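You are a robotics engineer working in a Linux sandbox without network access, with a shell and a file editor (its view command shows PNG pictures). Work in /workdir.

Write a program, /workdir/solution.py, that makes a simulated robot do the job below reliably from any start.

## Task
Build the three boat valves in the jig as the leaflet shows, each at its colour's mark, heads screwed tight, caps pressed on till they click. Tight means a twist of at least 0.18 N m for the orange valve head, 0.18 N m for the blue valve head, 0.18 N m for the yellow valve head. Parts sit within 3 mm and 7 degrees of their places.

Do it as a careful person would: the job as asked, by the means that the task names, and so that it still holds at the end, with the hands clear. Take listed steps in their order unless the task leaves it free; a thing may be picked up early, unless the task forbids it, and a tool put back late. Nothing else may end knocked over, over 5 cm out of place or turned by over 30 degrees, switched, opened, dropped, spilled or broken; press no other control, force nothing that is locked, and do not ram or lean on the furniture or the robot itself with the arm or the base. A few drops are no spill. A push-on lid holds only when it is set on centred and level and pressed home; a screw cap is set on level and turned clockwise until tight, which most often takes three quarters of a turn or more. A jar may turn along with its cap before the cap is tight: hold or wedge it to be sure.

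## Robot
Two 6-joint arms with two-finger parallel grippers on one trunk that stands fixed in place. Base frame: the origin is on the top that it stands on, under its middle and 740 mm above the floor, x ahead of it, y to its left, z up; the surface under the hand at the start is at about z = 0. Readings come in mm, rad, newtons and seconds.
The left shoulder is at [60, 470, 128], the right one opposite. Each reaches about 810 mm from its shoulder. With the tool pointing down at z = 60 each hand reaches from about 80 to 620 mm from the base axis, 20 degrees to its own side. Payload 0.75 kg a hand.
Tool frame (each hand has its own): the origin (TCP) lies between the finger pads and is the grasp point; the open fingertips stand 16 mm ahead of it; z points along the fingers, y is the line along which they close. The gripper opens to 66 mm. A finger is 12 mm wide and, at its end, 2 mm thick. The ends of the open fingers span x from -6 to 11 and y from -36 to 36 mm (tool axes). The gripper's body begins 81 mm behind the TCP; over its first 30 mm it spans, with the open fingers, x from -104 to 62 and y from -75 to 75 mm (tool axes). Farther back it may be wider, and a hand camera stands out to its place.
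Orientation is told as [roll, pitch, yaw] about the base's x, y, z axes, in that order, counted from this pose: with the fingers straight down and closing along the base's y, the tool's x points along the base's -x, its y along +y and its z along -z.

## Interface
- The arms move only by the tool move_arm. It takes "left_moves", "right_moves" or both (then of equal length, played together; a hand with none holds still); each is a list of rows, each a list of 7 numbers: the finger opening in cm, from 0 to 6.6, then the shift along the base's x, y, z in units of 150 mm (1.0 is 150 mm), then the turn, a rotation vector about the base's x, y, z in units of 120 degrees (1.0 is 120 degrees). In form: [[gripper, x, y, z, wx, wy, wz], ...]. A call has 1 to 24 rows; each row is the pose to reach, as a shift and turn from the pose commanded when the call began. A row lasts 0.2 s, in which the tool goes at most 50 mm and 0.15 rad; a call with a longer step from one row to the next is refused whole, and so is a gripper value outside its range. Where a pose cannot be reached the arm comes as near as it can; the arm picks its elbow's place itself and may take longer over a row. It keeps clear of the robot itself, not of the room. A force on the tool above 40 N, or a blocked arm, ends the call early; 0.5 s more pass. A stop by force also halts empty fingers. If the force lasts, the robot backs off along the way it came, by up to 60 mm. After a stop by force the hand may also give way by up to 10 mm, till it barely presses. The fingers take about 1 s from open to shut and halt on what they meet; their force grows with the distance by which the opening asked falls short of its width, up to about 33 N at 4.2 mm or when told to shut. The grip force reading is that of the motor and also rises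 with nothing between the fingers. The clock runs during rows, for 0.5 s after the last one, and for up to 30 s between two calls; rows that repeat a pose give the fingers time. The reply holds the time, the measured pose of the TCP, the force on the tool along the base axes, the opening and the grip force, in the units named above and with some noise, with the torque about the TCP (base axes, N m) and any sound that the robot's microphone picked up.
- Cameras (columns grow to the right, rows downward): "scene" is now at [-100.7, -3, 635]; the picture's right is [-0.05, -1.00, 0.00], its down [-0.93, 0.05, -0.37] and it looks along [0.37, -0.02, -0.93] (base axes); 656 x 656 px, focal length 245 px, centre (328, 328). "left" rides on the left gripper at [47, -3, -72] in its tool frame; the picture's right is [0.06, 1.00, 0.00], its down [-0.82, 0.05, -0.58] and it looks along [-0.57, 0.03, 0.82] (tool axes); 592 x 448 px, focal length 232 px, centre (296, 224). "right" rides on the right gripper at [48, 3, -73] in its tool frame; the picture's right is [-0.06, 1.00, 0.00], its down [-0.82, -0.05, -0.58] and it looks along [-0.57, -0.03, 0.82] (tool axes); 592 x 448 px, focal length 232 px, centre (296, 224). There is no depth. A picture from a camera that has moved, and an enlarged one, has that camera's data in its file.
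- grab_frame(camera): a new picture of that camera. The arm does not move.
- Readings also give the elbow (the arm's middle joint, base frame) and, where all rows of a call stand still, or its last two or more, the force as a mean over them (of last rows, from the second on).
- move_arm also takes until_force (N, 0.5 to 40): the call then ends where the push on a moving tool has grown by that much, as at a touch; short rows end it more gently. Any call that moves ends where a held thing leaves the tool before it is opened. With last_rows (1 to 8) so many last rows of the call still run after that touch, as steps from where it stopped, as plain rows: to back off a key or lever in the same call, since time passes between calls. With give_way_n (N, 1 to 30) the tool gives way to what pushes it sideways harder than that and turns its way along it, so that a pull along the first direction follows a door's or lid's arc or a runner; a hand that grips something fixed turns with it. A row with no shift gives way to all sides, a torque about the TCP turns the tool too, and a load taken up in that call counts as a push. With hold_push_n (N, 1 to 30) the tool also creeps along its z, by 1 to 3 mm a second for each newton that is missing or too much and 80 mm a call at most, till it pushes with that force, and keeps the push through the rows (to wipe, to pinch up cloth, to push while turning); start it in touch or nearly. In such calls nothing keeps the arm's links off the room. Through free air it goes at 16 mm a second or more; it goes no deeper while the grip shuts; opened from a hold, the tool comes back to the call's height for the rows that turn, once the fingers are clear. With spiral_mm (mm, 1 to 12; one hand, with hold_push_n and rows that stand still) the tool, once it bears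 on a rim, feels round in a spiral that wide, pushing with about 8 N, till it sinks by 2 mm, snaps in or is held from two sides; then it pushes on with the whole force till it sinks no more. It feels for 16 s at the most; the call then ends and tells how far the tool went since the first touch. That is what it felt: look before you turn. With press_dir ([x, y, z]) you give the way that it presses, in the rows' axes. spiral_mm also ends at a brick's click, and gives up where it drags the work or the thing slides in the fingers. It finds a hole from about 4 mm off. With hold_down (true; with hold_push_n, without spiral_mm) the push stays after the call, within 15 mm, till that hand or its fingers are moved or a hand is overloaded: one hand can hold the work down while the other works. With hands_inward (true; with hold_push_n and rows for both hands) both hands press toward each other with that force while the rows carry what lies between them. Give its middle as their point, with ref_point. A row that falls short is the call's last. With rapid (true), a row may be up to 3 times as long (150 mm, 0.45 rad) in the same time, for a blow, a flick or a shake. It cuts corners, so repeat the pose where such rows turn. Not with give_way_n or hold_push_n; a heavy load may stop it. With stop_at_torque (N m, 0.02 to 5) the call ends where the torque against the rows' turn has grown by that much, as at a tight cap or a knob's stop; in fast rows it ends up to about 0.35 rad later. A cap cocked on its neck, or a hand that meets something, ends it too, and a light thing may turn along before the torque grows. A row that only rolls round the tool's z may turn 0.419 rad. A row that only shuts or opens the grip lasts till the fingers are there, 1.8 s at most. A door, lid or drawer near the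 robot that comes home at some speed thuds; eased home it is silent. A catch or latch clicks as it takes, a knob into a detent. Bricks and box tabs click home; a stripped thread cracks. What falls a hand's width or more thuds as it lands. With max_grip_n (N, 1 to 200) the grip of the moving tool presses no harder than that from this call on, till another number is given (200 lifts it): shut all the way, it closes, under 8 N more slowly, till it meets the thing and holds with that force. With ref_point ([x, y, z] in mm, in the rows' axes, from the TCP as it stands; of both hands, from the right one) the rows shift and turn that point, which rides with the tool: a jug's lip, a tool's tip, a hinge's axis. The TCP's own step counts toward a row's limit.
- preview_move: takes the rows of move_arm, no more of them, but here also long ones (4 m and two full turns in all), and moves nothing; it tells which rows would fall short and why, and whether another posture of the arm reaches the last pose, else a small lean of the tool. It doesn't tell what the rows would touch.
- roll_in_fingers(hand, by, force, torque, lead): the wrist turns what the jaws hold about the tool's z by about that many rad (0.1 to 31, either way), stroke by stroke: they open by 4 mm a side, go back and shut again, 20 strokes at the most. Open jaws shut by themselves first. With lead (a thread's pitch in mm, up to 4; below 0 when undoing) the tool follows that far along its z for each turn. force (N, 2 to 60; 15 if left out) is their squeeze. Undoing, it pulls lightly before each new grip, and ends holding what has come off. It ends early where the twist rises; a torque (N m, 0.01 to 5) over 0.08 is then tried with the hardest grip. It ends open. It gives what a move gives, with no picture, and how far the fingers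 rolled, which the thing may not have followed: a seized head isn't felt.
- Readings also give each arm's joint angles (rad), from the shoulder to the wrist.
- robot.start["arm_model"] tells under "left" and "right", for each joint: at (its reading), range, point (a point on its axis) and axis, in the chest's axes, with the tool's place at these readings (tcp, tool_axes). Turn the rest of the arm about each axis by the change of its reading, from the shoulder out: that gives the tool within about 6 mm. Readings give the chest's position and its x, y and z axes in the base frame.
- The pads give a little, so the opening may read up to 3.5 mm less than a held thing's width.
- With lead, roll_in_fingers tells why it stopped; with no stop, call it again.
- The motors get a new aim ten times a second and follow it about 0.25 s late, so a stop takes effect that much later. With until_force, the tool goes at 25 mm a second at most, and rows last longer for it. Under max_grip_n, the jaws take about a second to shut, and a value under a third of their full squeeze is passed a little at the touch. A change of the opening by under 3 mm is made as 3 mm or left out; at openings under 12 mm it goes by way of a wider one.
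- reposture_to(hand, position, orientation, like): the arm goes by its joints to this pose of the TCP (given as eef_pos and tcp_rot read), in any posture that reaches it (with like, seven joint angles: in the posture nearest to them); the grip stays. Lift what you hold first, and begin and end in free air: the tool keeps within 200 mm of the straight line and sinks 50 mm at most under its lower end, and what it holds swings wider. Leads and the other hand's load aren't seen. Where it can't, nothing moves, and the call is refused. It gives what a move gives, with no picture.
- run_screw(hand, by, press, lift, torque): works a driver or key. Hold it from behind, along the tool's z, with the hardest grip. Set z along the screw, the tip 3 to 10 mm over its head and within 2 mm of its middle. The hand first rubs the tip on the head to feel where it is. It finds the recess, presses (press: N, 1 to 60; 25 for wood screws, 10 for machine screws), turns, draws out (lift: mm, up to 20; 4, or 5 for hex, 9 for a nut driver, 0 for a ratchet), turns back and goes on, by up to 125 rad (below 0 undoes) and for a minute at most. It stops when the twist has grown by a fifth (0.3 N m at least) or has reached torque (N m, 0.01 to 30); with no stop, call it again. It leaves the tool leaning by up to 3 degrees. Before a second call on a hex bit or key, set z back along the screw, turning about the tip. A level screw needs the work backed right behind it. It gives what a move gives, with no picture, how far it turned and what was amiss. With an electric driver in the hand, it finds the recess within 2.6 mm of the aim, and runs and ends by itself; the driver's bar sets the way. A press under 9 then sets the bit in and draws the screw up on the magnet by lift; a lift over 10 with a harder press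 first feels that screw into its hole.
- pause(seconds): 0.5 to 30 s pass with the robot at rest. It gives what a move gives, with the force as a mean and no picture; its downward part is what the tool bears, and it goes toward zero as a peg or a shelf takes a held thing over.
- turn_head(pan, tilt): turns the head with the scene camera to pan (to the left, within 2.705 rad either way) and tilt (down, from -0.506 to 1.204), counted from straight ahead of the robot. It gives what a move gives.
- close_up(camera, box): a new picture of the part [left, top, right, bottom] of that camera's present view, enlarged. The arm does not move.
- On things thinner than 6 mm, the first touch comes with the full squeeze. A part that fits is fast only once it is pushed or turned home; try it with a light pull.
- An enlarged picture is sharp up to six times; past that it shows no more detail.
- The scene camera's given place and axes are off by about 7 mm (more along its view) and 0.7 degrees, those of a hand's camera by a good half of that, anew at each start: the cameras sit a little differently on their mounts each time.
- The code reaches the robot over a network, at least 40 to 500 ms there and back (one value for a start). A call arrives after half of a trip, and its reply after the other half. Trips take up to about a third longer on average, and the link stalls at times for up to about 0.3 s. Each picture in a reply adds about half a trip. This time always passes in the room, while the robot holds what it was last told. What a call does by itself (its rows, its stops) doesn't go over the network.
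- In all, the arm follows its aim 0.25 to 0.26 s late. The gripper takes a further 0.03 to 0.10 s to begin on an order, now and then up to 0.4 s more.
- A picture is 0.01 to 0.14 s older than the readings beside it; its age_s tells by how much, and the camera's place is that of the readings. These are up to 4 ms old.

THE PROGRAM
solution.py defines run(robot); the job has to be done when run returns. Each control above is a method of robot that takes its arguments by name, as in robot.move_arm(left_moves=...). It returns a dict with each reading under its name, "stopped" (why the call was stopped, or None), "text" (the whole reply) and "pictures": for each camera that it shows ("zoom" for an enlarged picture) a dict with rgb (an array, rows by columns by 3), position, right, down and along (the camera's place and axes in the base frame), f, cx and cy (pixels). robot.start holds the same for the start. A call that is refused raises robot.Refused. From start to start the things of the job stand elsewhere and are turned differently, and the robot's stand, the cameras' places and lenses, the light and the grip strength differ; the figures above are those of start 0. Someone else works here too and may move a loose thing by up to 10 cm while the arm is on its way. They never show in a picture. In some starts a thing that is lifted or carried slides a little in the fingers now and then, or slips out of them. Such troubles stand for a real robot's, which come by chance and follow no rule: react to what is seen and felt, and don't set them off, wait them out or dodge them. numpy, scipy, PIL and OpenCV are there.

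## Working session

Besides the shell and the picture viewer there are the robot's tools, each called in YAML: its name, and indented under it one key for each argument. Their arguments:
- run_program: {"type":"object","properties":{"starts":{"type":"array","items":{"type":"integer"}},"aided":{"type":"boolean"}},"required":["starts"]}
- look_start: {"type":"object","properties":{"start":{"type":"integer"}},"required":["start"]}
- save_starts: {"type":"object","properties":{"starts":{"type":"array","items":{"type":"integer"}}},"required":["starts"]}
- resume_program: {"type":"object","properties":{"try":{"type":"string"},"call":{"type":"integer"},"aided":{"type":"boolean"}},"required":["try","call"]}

Start 0 reads:
time: 0.0
left_eef_pos: [323.9, 138.0, 213.9]
left_tcp_rot: [0.012, 0.01, -0.005]
left_contact_force: [0.4, 0.9, 0.7]
left_torque: [-0.01, 0.01, 0.0]
left_grip_width: 66.0
left_grip_force: 0.1
left_joint angles: [0.899, 0.234, 0.0, 1.311, 0.002, 1.611, 0.892]
left_elbow: [139.0, 370.0, 405.9]
right_eef_pos: [326.8, -132.7, 241.6]
right_tcp_rot: [-0.012, 0.011, 0.003]
right_contact_force: [0.2, -0.7, 0.4]
right_torque: [0.01, -0.04, 0.02]
right_grip_width: 66.0
right_grip_force: 0.0
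right_joint angles: [0.902, 0.264, 0.0, 1.175, 0.002, 1.719, 0.897]
right_elbow: [143.9, -362.9, 402.0]
chest position: [0.0, -0.1, 128.1]
chest axes: [[1.0, -0.0002, 0.0], [0.0002, 1.0, 0.0], [0.0, 0.0, 1.0]]
head pan, tilt: [-0.051, 1.194]
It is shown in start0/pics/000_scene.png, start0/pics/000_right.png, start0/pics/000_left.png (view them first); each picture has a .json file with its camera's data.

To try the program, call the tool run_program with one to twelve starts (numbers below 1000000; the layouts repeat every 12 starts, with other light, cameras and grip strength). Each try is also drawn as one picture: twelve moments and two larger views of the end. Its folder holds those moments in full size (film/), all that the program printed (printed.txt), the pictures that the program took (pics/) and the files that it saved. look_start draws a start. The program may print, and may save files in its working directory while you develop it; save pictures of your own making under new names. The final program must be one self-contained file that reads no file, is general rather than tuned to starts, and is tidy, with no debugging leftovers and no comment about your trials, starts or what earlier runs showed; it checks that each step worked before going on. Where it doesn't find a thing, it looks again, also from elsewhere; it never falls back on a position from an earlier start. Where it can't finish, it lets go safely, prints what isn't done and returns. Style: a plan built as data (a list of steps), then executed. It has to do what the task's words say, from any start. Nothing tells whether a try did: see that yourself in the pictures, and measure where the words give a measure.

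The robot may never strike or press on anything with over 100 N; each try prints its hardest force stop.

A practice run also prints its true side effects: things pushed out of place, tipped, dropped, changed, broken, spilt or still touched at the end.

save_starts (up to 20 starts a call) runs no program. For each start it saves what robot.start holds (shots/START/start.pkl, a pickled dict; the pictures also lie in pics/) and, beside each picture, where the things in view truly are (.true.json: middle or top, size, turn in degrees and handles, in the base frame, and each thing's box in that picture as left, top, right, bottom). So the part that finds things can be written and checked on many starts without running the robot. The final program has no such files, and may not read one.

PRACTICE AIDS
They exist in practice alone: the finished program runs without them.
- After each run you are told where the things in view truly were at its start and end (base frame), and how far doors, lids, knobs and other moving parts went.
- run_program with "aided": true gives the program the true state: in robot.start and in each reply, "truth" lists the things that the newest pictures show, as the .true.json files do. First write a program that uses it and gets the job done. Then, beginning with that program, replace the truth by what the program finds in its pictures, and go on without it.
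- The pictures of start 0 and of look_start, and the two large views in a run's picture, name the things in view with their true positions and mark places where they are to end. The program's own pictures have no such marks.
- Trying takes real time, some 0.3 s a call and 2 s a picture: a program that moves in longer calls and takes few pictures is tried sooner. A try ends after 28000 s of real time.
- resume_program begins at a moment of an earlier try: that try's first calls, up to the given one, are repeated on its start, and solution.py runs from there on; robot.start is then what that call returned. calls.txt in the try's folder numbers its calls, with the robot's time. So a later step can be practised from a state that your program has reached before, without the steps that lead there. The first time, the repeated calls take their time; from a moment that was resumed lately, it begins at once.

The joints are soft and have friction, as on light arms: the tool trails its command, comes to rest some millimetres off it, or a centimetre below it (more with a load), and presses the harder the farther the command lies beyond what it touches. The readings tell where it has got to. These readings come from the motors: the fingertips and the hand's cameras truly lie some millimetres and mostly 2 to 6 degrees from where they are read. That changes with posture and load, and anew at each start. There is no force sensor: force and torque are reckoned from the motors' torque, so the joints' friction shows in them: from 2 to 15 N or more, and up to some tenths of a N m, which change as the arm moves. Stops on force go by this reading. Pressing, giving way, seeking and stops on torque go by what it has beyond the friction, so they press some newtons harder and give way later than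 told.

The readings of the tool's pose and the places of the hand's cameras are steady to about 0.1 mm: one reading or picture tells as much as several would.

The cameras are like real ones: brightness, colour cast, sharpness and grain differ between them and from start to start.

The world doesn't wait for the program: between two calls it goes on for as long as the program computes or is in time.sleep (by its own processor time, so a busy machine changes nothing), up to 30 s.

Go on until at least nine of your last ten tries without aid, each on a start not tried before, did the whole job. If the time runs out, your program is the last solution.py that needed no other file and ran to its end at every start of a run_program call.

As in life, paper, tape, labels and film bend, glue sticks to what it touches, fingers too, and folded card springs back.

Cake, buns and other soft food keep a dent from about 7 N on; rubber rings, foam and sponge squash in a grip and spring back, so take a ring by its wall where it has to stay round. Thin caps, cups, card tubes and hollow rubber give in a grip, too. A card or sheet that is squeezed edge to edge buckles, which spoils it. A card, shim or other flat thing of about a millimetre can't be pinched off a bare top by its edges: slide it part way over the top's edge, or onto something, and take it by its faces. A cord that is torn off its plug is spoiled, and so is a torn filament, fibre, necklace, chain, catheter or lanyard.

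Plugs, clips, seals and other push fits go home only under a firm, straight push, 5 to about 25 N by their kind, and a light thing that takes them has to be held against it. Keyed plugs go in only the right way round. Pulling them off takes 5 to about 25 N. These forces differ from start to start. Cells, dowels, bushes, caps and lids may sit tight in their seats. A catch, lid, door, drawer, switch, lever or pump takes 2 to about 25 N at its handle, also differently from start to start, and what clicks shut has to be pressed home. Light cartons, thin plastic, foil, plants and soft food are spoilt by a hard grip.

```bash
cd /workdir; ls -laR . | head -60; cat start0/pics/*.json; nproc; free -g; python3 -c "import numpy, scipy, cv2, PIL; print(numpy.__version__, scipy.__version__, cv2.__version__, PIL.__version__)"; python3 --version
```

```text
.:
total 16
drwxr-xr-x  4 agent agent 4096 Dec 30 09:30 .
drwxr-xr-x 22 root  root  4096 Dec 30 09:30 ..
drwxr-xr-x  2 agent agent 4096 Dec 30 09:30 pics
drwxr-xr-x  3 agent agent 4096 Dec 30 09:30 start0

./pics:
total 8
drwxr-xr-x 2 agent agent 4096 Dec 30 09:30 .
drwxr-xr-x 4 agent agent 4096 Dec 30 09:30 ..

./start0:
total 12
drwxr-xr-x 3 agent agent 4096 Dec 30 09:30 .
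drwxr-xr-x 4 agent agent 4096 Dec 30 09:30 ..
drwxr-xr-x 2 agent agent 4096 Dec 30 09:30 pics

./start0/pics:
total 1428
drwxr-xr-x 2 agent agent   4096 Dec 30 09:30 .
drwxr-xr-x 3 agent agent   4096 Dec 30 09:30 ..
-rw-r--r-- 1 agent agent    194 Jan  1  1970 000_left.json
-rw-r--r-- 1 agent agent 386515 Jan  1  1970 000_left.png
-rw-r--r-- 1 agent agent    197 Jan  1  1970 000_right.json
-rw-r--r-- 1 agent agent 389342 Jan  1  1970 000_right.png
-rw-r--r-- 1 agent agent    196 Jan  1  1970 000_scene.json
-rw-r--r-- 1 agent agent 657016 Jan  1  1970 000_scene.png
{"position": [277.3, 133.8, 286.8], "right": [-0.0536, 0.9985, 0.0111], "down": [0.8243, 0.0379, 0.565], "along": [0.5637, 0.0395, -0.8251], "f": 232.1, "cx": 296.0, "cy": 224.0, "age_s": 0.092}{"position": [280.6, -128.3, 314.5], "right": [0.0562, 0.9984, -0.0137], "down": [0.8239, -0.0385, 0.5655], "along": [0.564, -0.0431, -0.8246], "f": 232.1, "cx": 296.0, "cy": 224.0, "age_s": 0.072}{"position": [-100.7, -3.0, 635.0], "right": [-0.0504, -0.9987, 0.0], "down": [-0.9284, 0.0469, -0.3686], "along": [0.3681, -0.0186, -0.9296], "f": 245.2, "cx": 328.0, "cy": 328.0, "age_s": 0.086}2
               total        used        free      shared  buff/cache   available
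Mem:               3           0           3           0           0           3
Swap:              0           0           0
2.3.5 1.16.1 4.12.0 12.3.0
Python 3.13.15
```

View /workdir/start0/pics/000_scene.png

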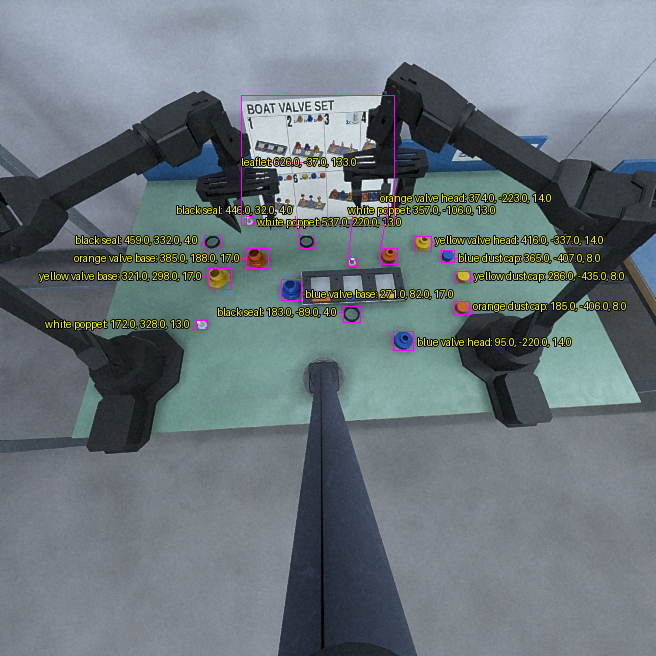

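View /workdir/start0/pics/000_right.png

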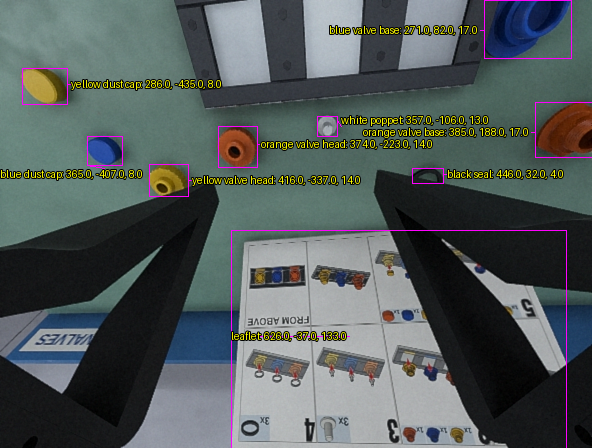

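View /workdir/start0/pics/000_left.png

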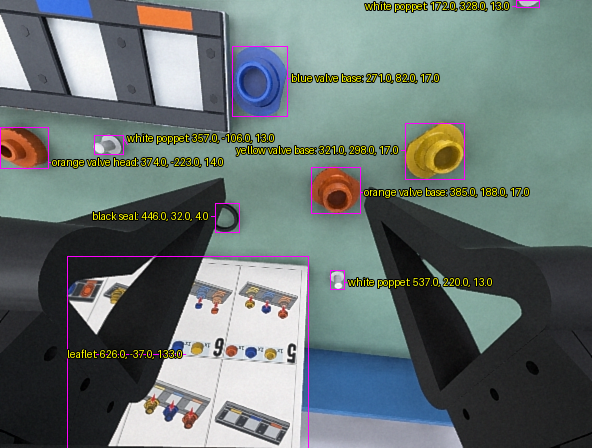

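save_starts:
  starts: [0,1,2,3,4,5,6,7,8,9,10,11]

```text
shots/0: start.pkl, pics/000_scene.true.json, pics/000_right.true.json, pics/000_left.true.json
shots/1: start.pkl, pics/000_scene.true.json, pics/000_right.true.json, pics/000_left.true.json
shots/2: start.pkl, pics/000_scene.true.json, pics/000_right.true.json, pics/000_left.true.json
shots/3: start.pkl, pics/000_scene.true.json, pics/000_right.true.json, pics/000_left.true.json
shots/4: start.pkl, pics/000_scene.true.json, pics/000_right.true.json, pics/000_left.true.json
shots/5: start.pkl, pics/000_scene.true.json, pics/000_right.true.json, pics/000_left.true.json
shots/6: start.pkl, pics/000_scene.true.json, pics/000_right.true.json, pics/000_left.true.json
shots/7: start.pkl, pics/000_scene.true.json, pics/000_right.true.json, pics/000_left.true.json
shots/8: start.pkl, pics/000_scene.true.json, pics/000_right.true.json, pics/000_left.true.json
shots/9: start.pkl, pics/000_scene.true.json, pics/000_right.true.json, pics/000_left.true.json
shots/10: start.pkl, pics/000_scene.true.json, pics/000_right.true.json, pics/000_left.true.json
shots/11: start.pkl, pics/000_scene.true.json, pics/000_right.true.json, pics/000_left.true.json
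```

```bash
cd /workdir; ls -R shots/0; cat shots/0/pics/000_scene.true.json; python3 -c "
import pickle
s=pickle.load(open('shots/0/start.pkl','rb'))
for k,v in s.items():
    if k=='pictures':
        for c,p in v.items(): print(c,{a:(b if a!='rgb' else b.shape) for a,b in p.items()})
    else: print(k,repr(v))
"
```

```text
shots/0:
pics
start.pkl

shots/0/pics:
000_left.json
000_left.png
000_left.true.json
000_right.json
000_right.png
000_right.true.json
000_scene.json
000_scene.png
000_scene.true.json
{"time_s": 0.0, "things": [{"name": "orange valve base", "centre": [385.0, 188.0, 17.0], "size": [54.0, 66.0, 34.0], "yaw": -25.0, "tilt": 0, "foot_top_z": [0.0, 34.0], "box": [246, 248, 268, 268]}, {"name": "white poppet", "centre": [172.0, 328.0, 13.0], "size": [24.0, 24.0, 26.0], "yaw": 159.0, "tilt": 0, "foot_top_z": [0.0, 26.0], "box": [196, 320, 207, 329]}, {"name": "black seal", "centre": [459.0, 332.0, 4.0], "size": [47.0, 47.0, 8.0], "yaw": -30.0, "tilt": 0, "foot_top_z": [0.0, 8.0], "box": [204, 235, 220, 249]}, {"name": "blue valve base", "centre": [271.0, 82.0, 17.0], "size": [54.0, 66.0, 34.0], "yaw": -100.0, "tilt": 0, "foot_top_z": [0.0, 34.0], "box": [281, 279, 301, 300]}, {"name": "white poppet", "centre": [537.0, 220.0, 13.0], "size": [24.0, 24.0, 26.0], "yaw": -67.0, "tilt": 0, "foot_top_z": [0.0, 26.0], "box": [246, 216, 253, 225]}, {"name": "black seal", "centre": [183.0, -89.0, 4.0], "size": [47.0, 47.0, 8.0], "yaw": 14.0, "tilt": 0, "foot_top_z": [0.0, 8.0], "box": [343, 306, 360, 322]}, {"name": "yellow valve base", "centre": [321.0, 298.0, 17.0], "size": [54.0, 66.0, 34.0], "yaw": -136.0, "tilt": 0, "foot_top_z": [0.0, 34.0], "box": [208, 268, 231, 289]}, {"name": "white poppet", "centre": [357.0, -106.0, 13.0], "size": [24.0, 24.0, 26.0], "yaw":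 150.0, "tilt": 0, "foot_top_z": [0.0, 26.0], "box": [348, 257, 356, 266]}, {"name": "black seal", "centre": [446.0, 32.0, 4.0], "size": [47.0, 47.0, 8.0], "yaw": 75.0, "tilt": 0, "foot_top_z": [0.0, 8.0], "box": [299, 235, 314, 248]}, {"name": "orange valve head", "centre": [374.0, -223.0, 14.0], "size": [49.0, 49.0, 28.0], "yaw": 15.0, "tilt": 0, "foot_top_z": [0.0, 28.0], "box": [380, 248, 397, 264]}, {"name": "orange dust cap", "centre": [185.0, -406.0, 8.0], "size": [35.0, 35.0, 16.0], "yaw": -57.0, "tilt": 0, "foot_top_z": [0.0, 16.0], "box": [454, 301, 469, 314]}, {"name": "blue valve head", "centre": [95.0, -220.0, 14.0], "size": [49.0, 49.0, 28.0], "yaw": -54.0, "tilt": 0, "foot_top_z": [0.0, 28.0], "box": [393, 331, 413, 350]}, {"name": "blue dust cap", "centre": [365.0, -407.0, 8.0], "size": [35.0, 35.0, 16.0], "yaw": 79.0, "tilt": 0, "foot_top_z": [0.0, 16.0], "box": [441, 250, 454, 262]}, {"name": "yellow valve head", "centre": [416.0, -337.0, 14.0], "size": [49.0, 49.0, 28.0], "yaw": 126.0, "tilt": 0, "foot_top_z": [0.0, 28.0], "box": [414, 236, 431, 251]}, {"name": "yellow dust cap", "centre": [286.0, -435.0, 8.0], "size": [35.0, 35.0, 16.0], "yaw": -5.0, "tilt": 0, "foot_top_z": [0.0, 16.0], "box": [455, 271, 470, 283]}, {"name": "leaflet", "centre": [626.0, -37.0, 133.0], "size": [420.0, 193.0, 265.0], "yaw": -87.0, "tilt": 0, "foot_top_z": [0.0, 265.0], "box": [241, 95, 394, 225]}]}stopped None
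text 'time: 0.0\nleft_eef_pos: [323.9, 138.0, 213.9]\nleft_tcp_rot: [0.012, 0.01, -0.005]\nleft_contact_force: [0.4, 0.9, 0.7]\nleft_torque: [-0.01, 0.01, 0.0]\nleft_grip_width: 66.0\nleft_grip_force: 0.1\nleft_joint angles: [0.899, 0.234, 0.0, 1.311, 0.002, 1.611, 0.892]\nleft_elbow: [139.0, 370.0, 405.9]\nright_eef_pos: [326.8, -132.7, 241.6]\nright_tcp_rot: [-0.012, 0.011, 0.003]\nright_contact_force: [0.2, -0.7, 0.4]\nright_torque: [0.01, -0.04, 0.02]\nright_grip_width: 66.0\nright_grip_force: 0.0\nright_joint angles: [0.902, 0.264, 0.0, 1.175, 0.002, 1.719, 0.897]\nright_elbow: [143.9, -362.9, 402.0]\nchest position: [0.0, -0.1, 128.1]\nchest axes: [[1.0, -0.0002, 0.0], [0.0002, 1.0, 0.0], [0.0, 0.0, 1.0]]\nhead pan, tilt: [-0.051, 1.194]'
time 0.0
left_eef_pos [323.9, 138.0, 213.9]
left_tcp_rot [0.012, 0.01, -0.005]
left_contact_force [0.4, 0.9, 0.7]
left_torque [-0.01, 0.01, 0.0]
left_grip_width 66.0
left_grip_force 0.1
left_joint angles [0.899, 0.234, 0.0, 1.311, 0.002, 1.611, 0.892]
left_elbow [139.0, 370.0, 405.9]
right_eef_pos [326.8, -132.7, 241.6]
right_tcp_rot [-0.012, 0.011, 0.003]
right_contact_force [0.2, -0.7, 0.4]
right_torque [0.01, -0.04, 0.02]
right_grip_width 66.0
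right_grip_force 0.0
right_joint angles [0.902, 0.264, 0.0, 1.175, 0.002, 1.719, 0.897]
right_elbow [143.9, -362.9, 402.0]
chest position [0.0, -0.1, 128.1]
chest axes [[1.0, -0.0002, 0.0], [0.0002, 1.0, 0.0], [0.0, 0.0, 1.0]]
head pan, tilt [-0.051, 1.194]
scene {'position': array([-100.7,   -3. ,  635. ]), 'right': array([-0.0504, -0.9987,  0.    ]), 'down': array([-0.9284,  0.0469, -0.3686]), 'along': array([ 0.3681, -0.0186, -0.9296]), 'f': 245.2, 'cx': 328.0, 'cy': 328.0, 'age_s': 0.086, 'rgb': (656, 656, 3)}
right {'position': array([ 280.6, -128.3,  314.5]), 'right': array([ 0.0562,  0.9984, -0.0137]), 'down': array([ 0.8239, -0.0385,  0.5655]), 'along': array([ 0.564 , -0.0431, -0.8246]), 'f': 232.1, 'cx': 296.0, 'cy': 224.0, 'age_s': 0.072, 'rgb': (448, 592, 3)}
left {'position': array([277.3, 133.8, 286.8]), 'right': array([-0.0536,  0.9985,  0.0111]), 'down': array([0.8243, 0.0379, 0.565 ]), 'along': array([ 0.5637,  0.0395, -0.8251]), 'f': 232.1, 'cx': 296.0, 'cy': 224.0, 'age_s': 0.092, 'rgb': (448, 592, 3)}
arm_model {'left': {'at': [0.8985, 0.23405, 0.0, 1.31161, 0.0014, 1.61181, 0.89204], 'range': [[-3.05433, 3.05433], [-1.81514, 1.22173], [0.0, 0.0], [0.03491, 3.10669], [-3.05433, 3.05433], [-1.8326, 2.19911], [-3.05433, 3.05433]], 'point': [[60.0, 470.0, -48.0], [60.0, 470.0, 0.0], [60.0, 470.0, 0.0], [139.4, 370.2, 278.0], [263.9, 213.8, 283.1], [326.2, 135.6, 285.6], [325.1, 136.8, 180.9]], 'axis': [[0.0, 0.0, -1.0], [0.7823, 0.6228, 0.0], [0.0, 0.0, 0.0], [0.7823, 0.6228, 0.0], [-0.6226, 0.7821, -0.0252], [0.7824, 0.6228, -0.0015], [0.011, -0.0115, 0.9999]], 'slides': [False, False, False, False, False, False, False], 'tcp': [324.1, 137.9, 85.9], 'tool_axes': [[-0.9999, 0.0055, 0.0103], [0.0057, 0.9999, 0.0114], [-0.0102, 0.0115, -0.9999]]}, 'right':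 {'at': [0.90164, 0.26424, 0.0, 1.17496, 0.00087, 1.71845, 0.89692], 'range': [[-3.05433, 3.05433], [-1.81514, 1.22173], [0.0, 0.0], [0.03491, 3.10669], [-3.05433, 3.05433], [-1.8326, 2.19911], [-3.05433, 3.05433]], 'point': [[60.0, -470.0, -48.0], [60.0, -470.0, 0.0], [60.0, -470.0, 0.0], [144.3, -363.5, 274.1], [267.3, -208.0, 300.3], [328.7, -130.2, 313.5], [327.6, -131.5, 208.7]], 'axis': [[0.0, 0.0, 1.0], [-0.7843, 0.6203, 0.0], [0.0, 0.0, 0.0], [-0.7843, 0.6203, 0.0], [0.615, 0.7775, 0.1313], [-0.7844, 0.6202, 0.0009], [-0.0107, -0.012, -0.9999]], 'slides': [False, False, False, False, False, False, False], 'tcp': [326.7, -132.6, 113.7], 'tool_axes': [[-0.9999, -0.004, 0.0099], [-0.0041, 0.9999, -0.012], [-0.0099, -0.012, -0.9999]]}}
```

```bash
cd /workdir; python3 -c "
from PIL import Image
import numpy as np
ims=[Image.open(f'shots/{i}/pics/000_scene.png').crop((50,60,650,440)) for i in range(12)]
W=Image.new('RGB',(1800,380*4))
for i,im in enumerate(ims): W.paste(im,((i%3)*600,(i//3)*380))
W.save('pics/all.png')
"
python3 -c "
import json
for i in range(12):
    t=json.load(open(f'/workdir/shots/{i}/pics/000_scene.true.json'))['things']
    print(i, len(t))
    for a in sorted(t,key=lambda a:a['name']): print('   ',a['name'],a['centre'],a['size'],a['yaw'],a['tilt'])
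" | head -120
```

```text
0 16
    black seal [459.0, 332.0, 4.0] [47.0, 47.0, 8.0] -30.0 0
    black seal [183.0, -89.0, 4.0] [47.0, 47.0, 8.0] 14.0 0
    black seal [446.0, 32.0, 4.0] [47.0, 47.0, 8.0] 75.0 0
    blue dust cap [365.0, -407.0, 8.0] [35.0, 35.0, 16.0] 79.0 0
    blue valve base [271.0, 82.0, 17.0] [54.0, 66.0, 34.0] -100.0 0
    blue valve head [95.0, -220.0, 14.0] [49.0, 49.0, 28.0] -54.0 0
    leaflet [626.0, -37.0, 133.0] [420.0, 193.0, 265.0] -87.0 0
    orange dust cap [185.0, -406.0, 8.0] [35.0, 35.0, 16.0] -57.0 0
    orange valve base [385.0, 188.0, 17.0] [54.0, 66.0, 34.0] -25.0 0
    orange valve head [374.0, -223.0, 14.0] [49.0, 49.0, 28.0] 15.0 0
    white poppet [172.0, 328.0, 13.0] [24.0, 24.0, 26.0] 159.0 0
    white poppet [537.0, 220.0, 13.0] [24.0, 24.0, 26.0] -67.0 0
    white poppet [357.0, -106.0, 13.0] [24.0, 24.0, 26.0] 150.0 0
    yellow dust cap [286.0, -435.0, 8.0] [35.0, 35.0, 16.0] -5.0 0
    yellow valve base [321.0, 298.0, 17.0] [54.0, 66.0, 34.0] -136.0 0
    yellow valve head [416.0, -337.0, 14.0] [49.0, 49.0, 28.0] 126.0 0
1 16
    black seal [360.0, 285.0, 4.0] [47.0, 47.0, 8.0] 55.0 0
    black seal [375.0, 47.0, 4.0] [47.0, 47.0, 8.0] -4.0 0
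    black seal [265.0, 361.0, 4.0] [47.0, 47.0, 8.0] -143.0 0
    blue dust cap [320.0, -331.0, 8.0] [35.0, 35.0, 16.0] 118.0 0
    blue valve base [532.0, 446.0, 17.0] [54.0, 66.0, 34.0] 129.0 0
    blue valve head [112.0, -260.0, 14.0] [49.0, 49.0, 28.0] 113.0 0
    leaflet [630.0, -6.0, 133.0] [420.0, 193.0, 265.0] -91.0 0
    orange dust cap [251.0, -276.0, 8.0] [35.0, 35.0, 16.0] 128.0 0
    orange valve base [181.0, 94.0, 17.0] [54.0, 66.0, 34.0] 12.0 0
    orange valve head [381.0, -145.0, 14.0] [49.0, 49.0, 28.0] -168.0 0
    white poppet [413.0, 131.0, 13.0] [24.0, 24.0, 26.0] -43.0 0
    white poppet [431.0, 204.0, 13.0] [24.0, 24.0, 26.0] -2.0 0
    white poppet [343.0, 401.0, 13.0] [24.0, 24.0, 26.0] -50.0 0
    yellow dust cap [159.0, -347.0, 8.0] [35.0, 35.0, 16.0] -61.0 0
    yellow valve base [227.0, 264.0, 17.0] [54.0, 66.0, 34.0] 141.0 0
    yellow valve head [168.0, -182.0, 14.0] [49.0, 49.0, 28.0] -100.0 0
2 16
    black seal [91.0, -32.0, 4.0] [47.0, 47.0, 8.0] 149.0 0
    black seal [204.0, 264.0, 4.0] [47.0, 47.0, 8.0] -75.0 0
    black seal [203.0, 485.0, 4.0] [47.0, 47.0, 8.0] 132.0 0
    blue dust cap [587.0, -304.0, 8.0] [35.0, 35.0, 16.0] 35.0 0
    blue valve base [383.0, -41.0, 17.0] [54.0, 66.0, 34.0] -83.0 0
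    blue valve head [191.0, -181.0, 14.0] [49.0, 49.0, 28.0] 107.0 0
    leaflet [602.0, -10.0, 133.0] [420.0, 193.0, 265.0] -84.0 0
    orange dust cap [360.0, -398.0, 8.0] [35.0, 35.0, 16.0] 108.0 0
    orange valve base [382.0, 276.0, 17.0] [54.0, 66.0, 34.0] -100.0 0
    orange valve head [412.0, -151.0, 14.0] [49.0, 49.0, 28.0] -31.0 0
    white poppet [399.0, 415.0, 13.0] [24.0, 24.0, 26.0] 161.0 0
    white poppet [234.0, 326.0, 13.0] [24.0, 24.0, 26.0] -1.0 0
    white poppet [141.0, 133.0, 13.0] [24.0, 24.0, 26.0] -99.0 0
    yellow dust cap [164.0, -334.0, 8.0] [35.0, 35.0, 16.0] -152.0 0
    yellow valve base [358.0, 77.0, 17.0] [54.0, 66.0, 34.0] 100.0 0
    yellow valve head [420.0, -252.0, 14.0] [49.0, 49.0, 28.0] -90.0 0
3 16
    black seal [405.0, 200.0, 4.0] [47.0, 47.0, 8.0] 0.0 0
    black seal [236.0, 209.0, 4.0] [47.0, 47.0, 8.0] -28.0 0
    black seal [386.0, 313.0, 4.0] [47.0, 47.0, 8.0] -152.0 0
    blue dust cap [287.0, -297.0, 8.0] [35.0, 35.0, 16.0] -94.0 0
    blue valve base [229.0, 358.0, 17.0] [54.0, 66.0, 34.0] 135.0 0
    blue valve head [194.0, -294.0, 14.0] [49.0, 49.0, 28.0] -176.0 0
    leaflet [619.0, -101.0, 133.0] [420.0, 193.0, 265.0] -89.0 0
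    orange dust cap [441.0, -449.0, 8.0] [35.0, 35.0, 16.0] 41.0 0
    orange valve base [135.0, -49.0, 17.0] [54.0, 66.0, 34.0] -92.0 0
    orange valve head [426.0, -218.0, 14.0] [49.0, 49.0, 28.0] 78.0 0
    white poppet [420.0, 127.0, 13.0] [24.0, 24.0, 26.0] 115.0 0
    white poppet [333.0, 109.0, 13.0] [24.0, 24.0, 26.0] 58.0 0
    white poppet [452.0, 341.0, 13.0] [24.0, 24.0, 26.0] 42.0 0
    yellow dust cap [227.0, -412.0, 8.0] [35.0, 35.0, 16.0] 29.0 0
    yellow valve base [437.0, -1.0, 17.0] [54.0, 66.0, 34.0] 25.0 0
    yellow valve head [165.0, -199.0, 14.0] [49.0, 49.0, 28.0] 71.0 0
4 16
    black seal [174.0, 85.0, 4.0] [47.0, 47.0, 8.0] 11.0 0
    black seal [447.0, 286.0, 4.0] [47.0, 47.0, 8.0] -169.0 0
    black seal [559.0, 421.0, 4.0] [47.0, 47.0, 8.0] -139.0 0
    blue dust cap [482.0, -223.0, 8.0] [35.0, 35.0, 16.0] 145.0 0
    blue valve base [358.0, -36.0, 17.0] [54.0, 66.0, 34.0] 179.0 0
    blue valve head [90.0, -72.0, 14.0] [49.0, 49.0, 28.0] 66.0 0
    leaflet [605.0, 52.0, 133.0] [420.0, 193.0, 265.0] -88.0 0
    orange dust cap [322.0, -267.0, 8.0] [35.0, 35.0, 16.0] 89.0 0
    orange valve base [442.0, 187.0, 17.0] [54.0, 66.0, 34.0] -1.0 0
    orange valve head [380.0, -122.0, 14.0] [49.0, 49.0, 28.0] -73.0 0
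    white poppet [110.0, 292.0, 13.0] [24.0, 24.0, 26.0] 70.0 0
    white poppet [278.0, 323.0, 13.0] [24.0, 24.0, 26.0] 178.0 0
    white poppet [440.0, 83.0, 13.0] [24.0, 24.0, 26.0] 108.0 0
    yellow dust cap [200.0, -188.0, 8.0] [35.0, 35.0, 16.0] -134.0 0
    yellow valve base [200.0, 486.0, 17.0] [54.0, 66.0, 34.0] -115.0 0
    yellow valve head [187.0, -21.0, 14.0] [49.0, 49.0, 28.0] -11.0 0
5 16
    black seal [233.0, 236.0, 4.0] [47.0, 47.0, 8.0] 144.0 0
    black seal [406.0, 120.0, 4.0] [47.0, 47.0, 8.0] 22.0 0
    black seal [494.0, 340.0, 4.0] [47.0, 47.0, 8.0] 39.0 0
    blue dust cap [487.0, -258.0, 8.0] [35.0, 35.0, 16.0] -134.0 0
    blue valve base [370.0, -78.0, 17.0] [54.0, 66.0, 34.0] 69.0 0
    blue valve head [34.0, -94.0, 14.0] [49.0, 49.0, 28.0] -65.0 0
    leaflet [602.0, 1.0, 133.0] [420.0, 193.0, 265.0] -91.0 0
    orange dust cap [369.0, -313.0, 8.0] [35.0, 35.0, 16.0] -34.0 0
    orange valve base [351.0, 259.0, 17.0] [54.0, 66.0, 34.0] -23.0 0
    orange valve head [412.0, -170.0, 14.0] [49.0, 49.0, 28.0] 41.0 0
    white poppet [454.0, 484.0, 13.0] [24.0, 24.0, 26.0] -180.0 0
    white poppet [187.0, 90.0, 13.0] [24.0, 24.0, 26.0] 92.0 0
    white poppet [210.0, 168.0, 13.0] [24.0, 24.0, 26.0] 119.0 0
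    yellow dust cap [220.0, -275.0, 8.0] [35.0, 35.0, 16.0] -89.0 0
    yellow valve base [122.0, 6.0, 17.0] [54.0, 66.0, 34.0] 98.0 0
    yellow valve head [284.0, -197.0, 14.0] [49.0, 49.0, 28.0] -83.0 0
6 16
    black seal [218.0, 313.0, 4.0] [47.0, 47.0, 8.0] 16.0 0
    black seal [290.0, 469.0, 4.0] [47.0, 47.0, 8.0] -115.0 0
    black seal [429.0, 366.0, 4.0] [47.0, 47.0, 8.0] -92.0 0
    blue dust cap [463.0, -301.0, 8.0] [35.0, 35.0, 16.0] 121.0 0
    blue valve base [363.0, 84.0, 17.0] [54.0, 66.0, 34.0] -155.0 0
    blue valve head [77.0, -120.0, 14.0] [49.0, 49.0, 28.0] -69.0 0
    leaflet [621.0, 26.0, 133.0] [420.0, 193.0, 265.0] -93.0 0
    orange dust cap [279.0, -303.0, 8.0] [35.0, 35.0, 16.0] -80.0 0
    orange valve base [162.0, -8.0, 17.0] [54.0, 66.0, 34.0] 168.0 0
    orange valve head [397.0, -51.0, 14.0] [49.0, 49.0, 28.0] 42.0 0
    white poppet [93.0, 50.0, 13.0] [24.0, 24.0, 26.0] -37.0 0
    white poppet [444.0, 42.0, 13.0] [24.0, 24.0, 26.0] -129.0 0
    white poppet [489.0, 325.0, 13.0] [24.0, 24.0, 26.0] -138.0 0
    yellow dust cap [365.0, -341.0, 8.0] [35.0, 35.0, 16.0] 101.0 0
    yellow valve base [157.0, 227.0, 17.0] [54.0, 66.0, 34.0] 176.0 0
    yellow valve head [216.0, -262.0, 14.0] [49.0, 49.0, 28.0] -88.0 0
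7 16Exception ignored on flushing sys.stdout:
BrokenPipeError: [Errno 32] Broken pipe
```

View /workdir/pics/all.png

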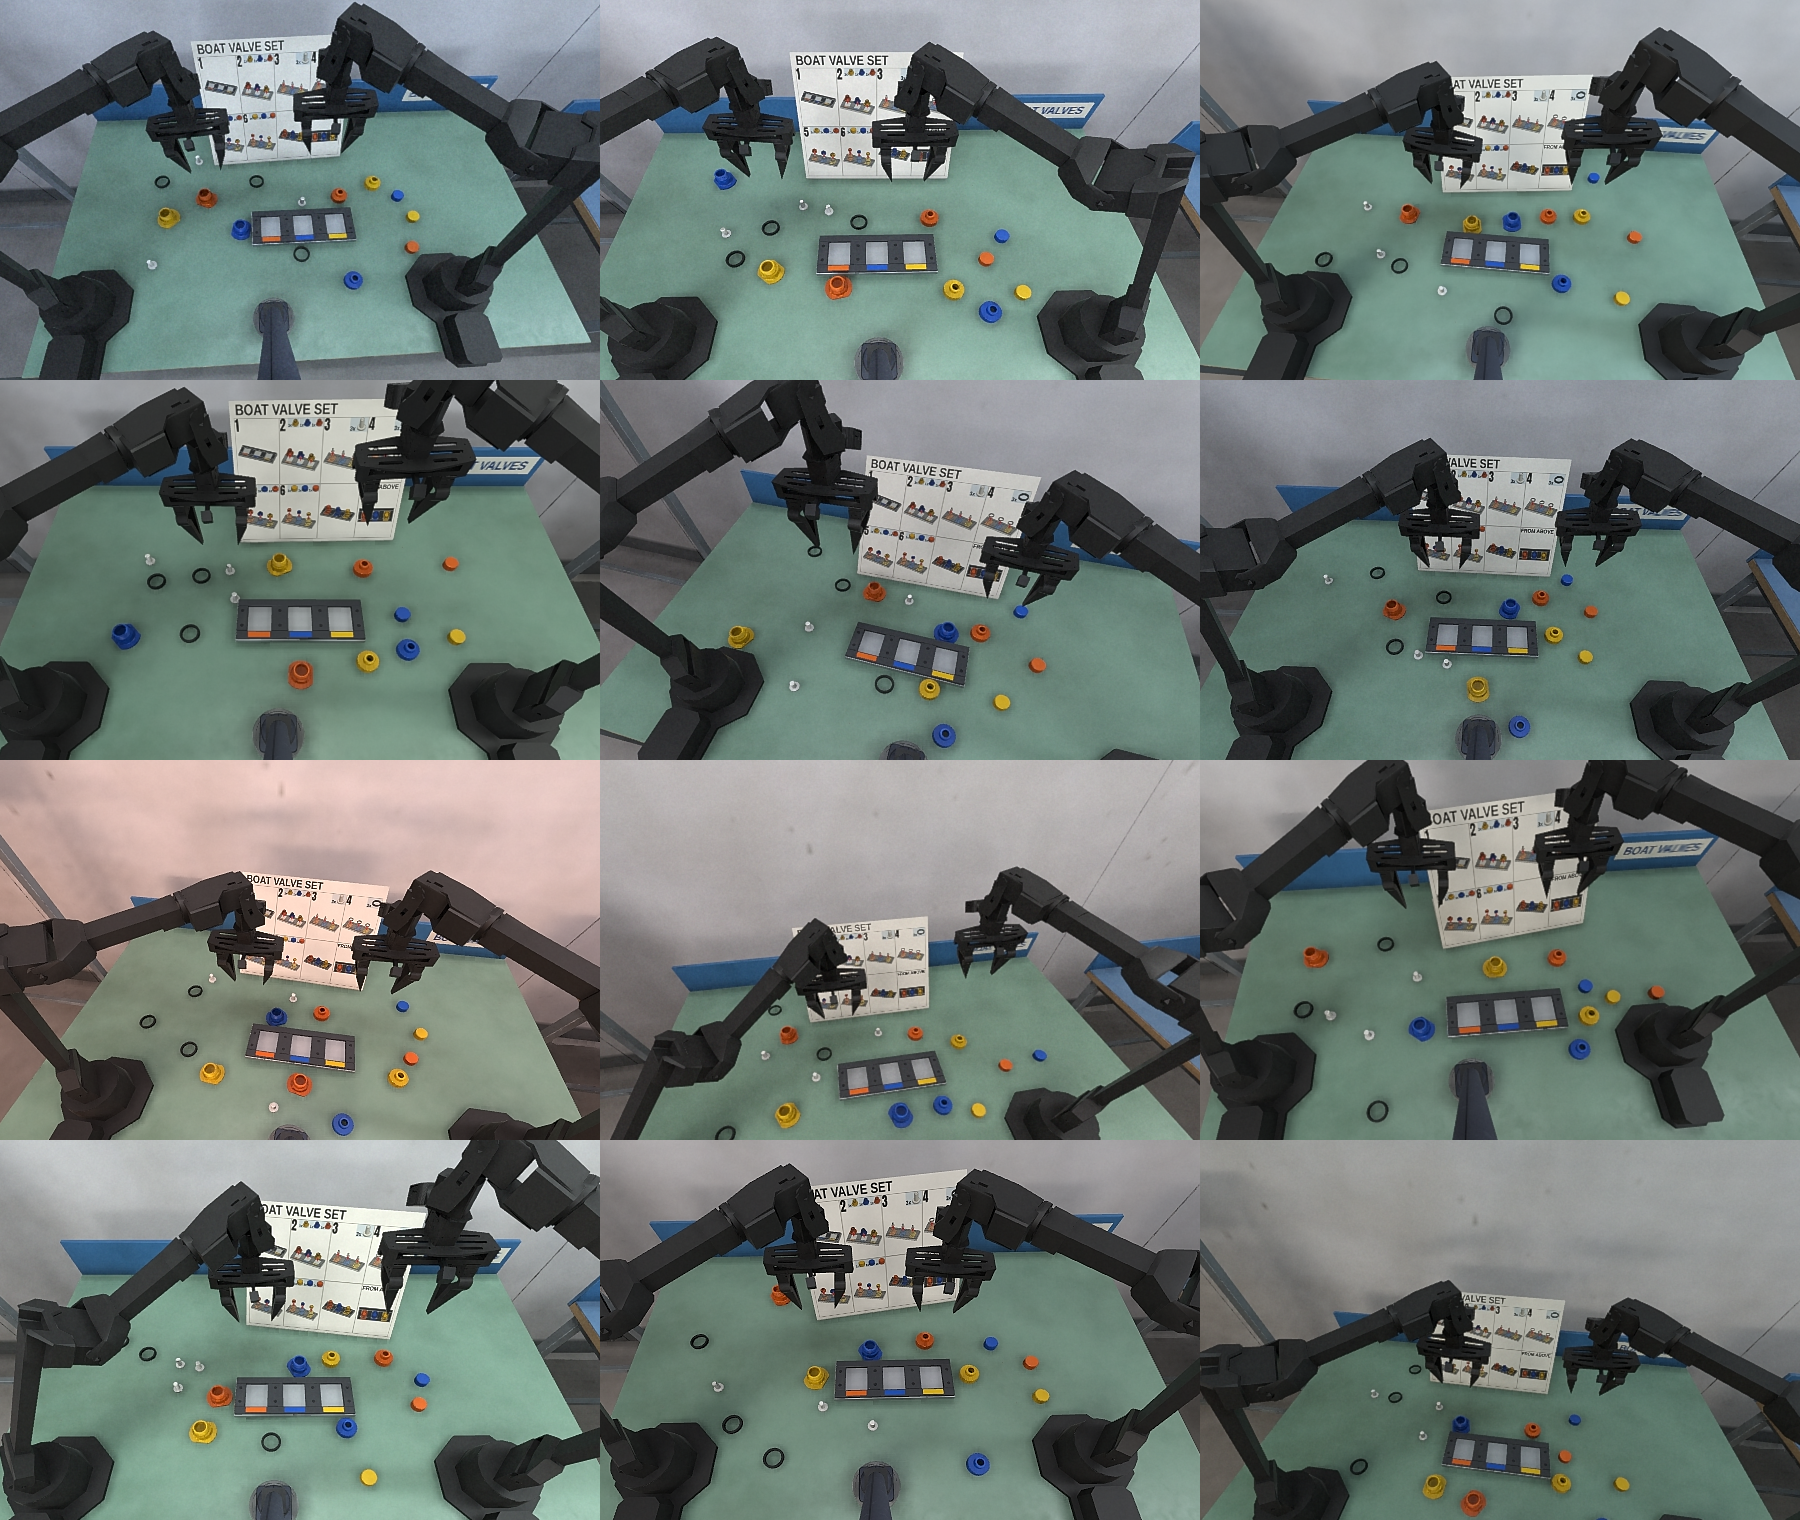

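look_start:
  start: 1

```text
time: 0.0
left_eef_pos: [354.7, 219.6, 214.1]
left_tcp_rot: [0.009, 0.012, -0.003]
left_contact_force: [-0.6, -0.3, 0.3]
left_torque: [0.02, 0.01, -0.01]
left_grip_width: 66.0
left_grip_force: 0.1
left_joint angles: [0.703, 0.101, 0.0, 1.491, 0.002, 1.566, 0.7]
left_elbow: [128.0, 411.8, 420.1]
right_eef_pos: [346.0, -67.8, 212.2]
right_tcp_rot: [-0.014, 0.01, 0.002]
right_contact_force: [-0.1, -0.3, 0.5]
right_torque: [0.03, -0.02, 0.01]
right_grip_width: 66.0
right_grip_force: 0.1
right_joint angles: [0.953, 0.525, 0.0, 0.862, 0.0, 1.772, 0.949]
right_elbow: [177.0, -305.0, 357.8]
chest position: [-0.1, -0.2, 128.1]
chest axes: [[1.0, -0.0002, 0.0], [0.0002, 1.0, 0.0], [0.0, 0.0, 1.0]]
head pan, tilt: [0.01, 1.094]
pictures: runs/002_start1/pics/000_scene.png, runs/002_start1/pics/000_right.png, runs/002_start1/pics/000_left.png
```

View /workdir/runs/002_start1/pics/000_scene.png

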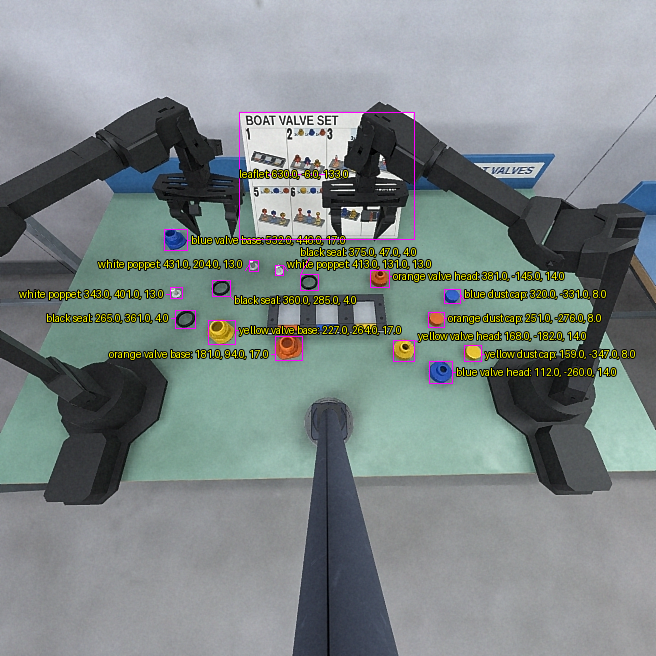

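```bash
cd /workdir; cat > solution.py <<'EOF'
import numpy as np
def rows(d, n, g=6.6):
    return [[g]+list(np.array(d)/150*(i+1)/n)+[0,0,0] for i in range(n)]
def run(robot):
    s=robot.start
    print(s.keys())
    print(s.get('truth'))
    r=robot.move_arm(left_moves=rows([-30,250,30],8), right_moves=rows([-30,-330,30],8))
    print(r['text']); print(r.keys()); print(r['pictures'].keys())
    r=robot.grab_frame(camera='scene')
    print(r['text']); print(r.keys())
    r=robot.close_up(camera='scene', box=[235,105,420,245])
    print(r['text']); print({k:(v if k!='rgb' else v.shape) for k,v in r['pictures']['zoom'].items()})
    for b in ([235,120,330,180],[320,120,415,180],[235,175,330,240],[320,175,415,240],[260,280,400,370]):
        r=robot.close_up(camera='scene', box=b)
        print({k:(v if k!='rgb' else v.shape) for k,v in r['pictures']['zoom'].items()}, r['time'])
EOF
```

```text
(no output)
```

run_program:
  starts: [1]
  aided: true

```text
start 1: the program crashed; ended at 3 s after 4 calls; force stops 0; side effects: none; picture: runs/003_start1/film.png
truly, at the start (base frame, mm): orange valve base middle [181.0, 94.0, 17.0], turned 12.0 degrees; white poppet middle [413.0, 131.0, 13.0], turned -43.0 degrees; black seal middle [360.0, 285.0, 4.0], turned 55.0 degrees; blue valve base middle [532.0, 446.0, 17.0], turned 129.0 degrees; white poppet middle [431.0, 204.0, 13.0], turned -2.0 degrees; black seal middle [375.0, 47.0, 4.0], turned -4.0 degrees; yellow valve base middle [227.0, 264.0, 17.0], turned 141.0 degrees; white poppet middle [343.0, 401.0, 13.0], turned -50.0 degrees; black seal middle [265.0, 361.0, 4.0], turned -143.0 degrees; orange valve head middle [381.0, -145.0, 14.0], turned -168.0 degrees; orange dust cap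 middle [251.0, -276.0, 8.0], turned 128.0 degrees; blue valve head middle [112.0, -260.0, 14.0], turned 113.0 degrees; blue dust cap middle [320.0, -331.0, 8.0], turned 118.0 degrees; yellow valve head middle [168.0, -182.0, 14.0], turned -100.0 degrees; yellow dust cap middle [159.0, -347.0, 8.0], turned -61.0 degrees; leaflet middle [630.0, -6.0, 133.0], turned -91.0 degrees
truly, at the end (base frame, mm): orange valve base middle [181.0, 94.0, 17.0], turned 12.0 degrees; white poppet middle [413.0, 131.0, 13.0], turned -43.0 degrees; black seal middle [360.0, 285.0, 4.0], turned 55.0 degrees; blue valve base middle [532.0, 446.0, 17.0], turned 129.0 degrees; white poppet middle [431.0, 204.0, 13.0], turned -2.0 degrees; black seal middle [375.0, 47.0, 4.0], turned -4.0 degrees; yellow valve base middle [227.0, 264.0, 17.0], turned 141.0 degrees; white poppet middle [343.0, 401.0, 13.0], turned -50.0 degrees; black seal middle [265.0, 361.0, 4.0], turned -143.0 degrees; orange valve head middle [381.0, -145.0, 14.0], turned -168.0 degrees; orange dust cap middle [251.0, -276.0, 8.0], turned 128.0 degrees; blue valve head middle [112.0, -260.0, 14.0], turned 113.0 degrees; blue dust cap middle [320.0, -331.0, 8.0], turned 118.0 degrees; yellow valve head middle [168.0, -182.0, 14.0], turned -100.0 degrees; yellow dust cap middle [159.0, -347.0, 8.0], turned -61.0 degrees
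 {'name': 'yellow dust cap', 'centre': [159.0, -347.0, 8.0], 'size': [35.0, 35.0, 16.0], 'yaw': -61.0, 'tilt': 0, 'foot_top_z': [0.0, 16.0]}, {'name': 'leaflet', 'centre': [630.0, -6.0, 133.0], 'size': [420.0, 193.0, 265.0], 'yaw': -91.0, 'tilt': 0, 'foot_top_z': [0.0, 265.0]}]
time: 2.2
left_eef_pos: [327.6, 469.1, 245.8]
left_tcp_rot: [0.0, 0.012, 0.0]
left_contact_force: [3.6, 0.4, 0.9]
left_torque: [0.01, -0.11, 0.03]
left_grip_width: 66.0
left_grip_force: 0.0
left_joint angles: [0.003, -0.291, 0.0, 1.82, 0.0, 1.627, 0.002]
left_elbow: [30.9, 470.0, 432.2]
right_eef_pos: [319.1, -397.1, 248.2]
right_tcp_rot: [0.0, 0.009, 0.002]
right_contact_force: [3.2, 0.6, 1.2]
right_torque: [0.02, -0.14, -0.04]
right_grip_width: 66.0
right_grip_force: 0.0
right_joint angles: [0.274, -0.29, 0.0, 1.81, 0.002, 1.632, 0.272]
right_elbow: [31.9, -478.0, 433.1]
left joints allow a turn about the tool's z of: [2.967, -2.967]
right joints allow a turn about the tool's z of: [2.793, -3.316]
chest position: [-0.1, -0.2, 128.1]
chest axes: [[1.0, 0.0, 0.0], [0.0, 1.0, 0.0], [0.0, 0.0, 1.0]]
head pan, tilt: [0.01, 1.094]
dict_keys(['stopped', 'text', 'time', 'left_eef_pos', 'left_tcp_rot', 'left_contact_force', 'left_torque', 'left_grip_width', 'left_grip_force', 'left_joint angles', 'left_elbow', 'right_eef_pos', 'right_tcp_rot', 'right_contact_force', 'right_torque', 'right_grip_width', 'right_grip_force', 'right_joint angles', 'right_elbow', "left joints allow a turn about the tool's z of", "right joints allow a turn about the tool's z of", 'chest position', 'chest axes', 'head pan, tilt', 'truth', 'pictures'])
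dict_keys([])
taken
dict_keys(['stopped', 'text', 'taken', 'truth', 'pictures'])
3.55 times; it has an f, cx and cy of its own
{'position': array([-92.7,   0.7, 641.3]), 'right': array([ 0.01  , -0.9999,  0.    ]), 'down': array([-0.8882, -0.0089, -0.4594]), 'along': array([ 0.4594,  0.0046, -0.8882]), 'f': 1017.1, 'cx': 329.8, 'cy': 870.5, 'age_s': 0.023, 'rgb': (656, 656, 3)}
Traceback (most recent call last):
  File "solution.py", line 16, in run
    print({k:(v if k!='rgb' else v.shape) for k,v in r['pictures']['zoom'].items()}, r['time'])
                                                                                     ~^^^^^^^^
KeyError: 'time'
```

```bash
cd /workdir; ls -R runs/003_start1; cat runs/003_start1/calls.txt
```

```text
runs/003_start1:
calls.txt
film
film.png
pics
printed.txt
solution.py

runs/003_start1/film:
00_0s.png
01_0s.png
02_0s.png
03_2s.png
04_2s.png
05_2s.png
06_2s.png
07_2s.png
08_2s.png
09_3s.png
10_3s.png
11_3s.png

runs/003_start1/pics:
000_left.json
000_left.png
000_right.json
000_right.png
000_scene.json
000_scene.png
002_scene.json
002_scene.png
003_zoom.json
003_zoom.png
004_zoom.json
004_zoom.png
1 2.2 s move_arm
2 2.4 s grab_frame
3 2.6 s close_up
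4 2.9 s close_up
```

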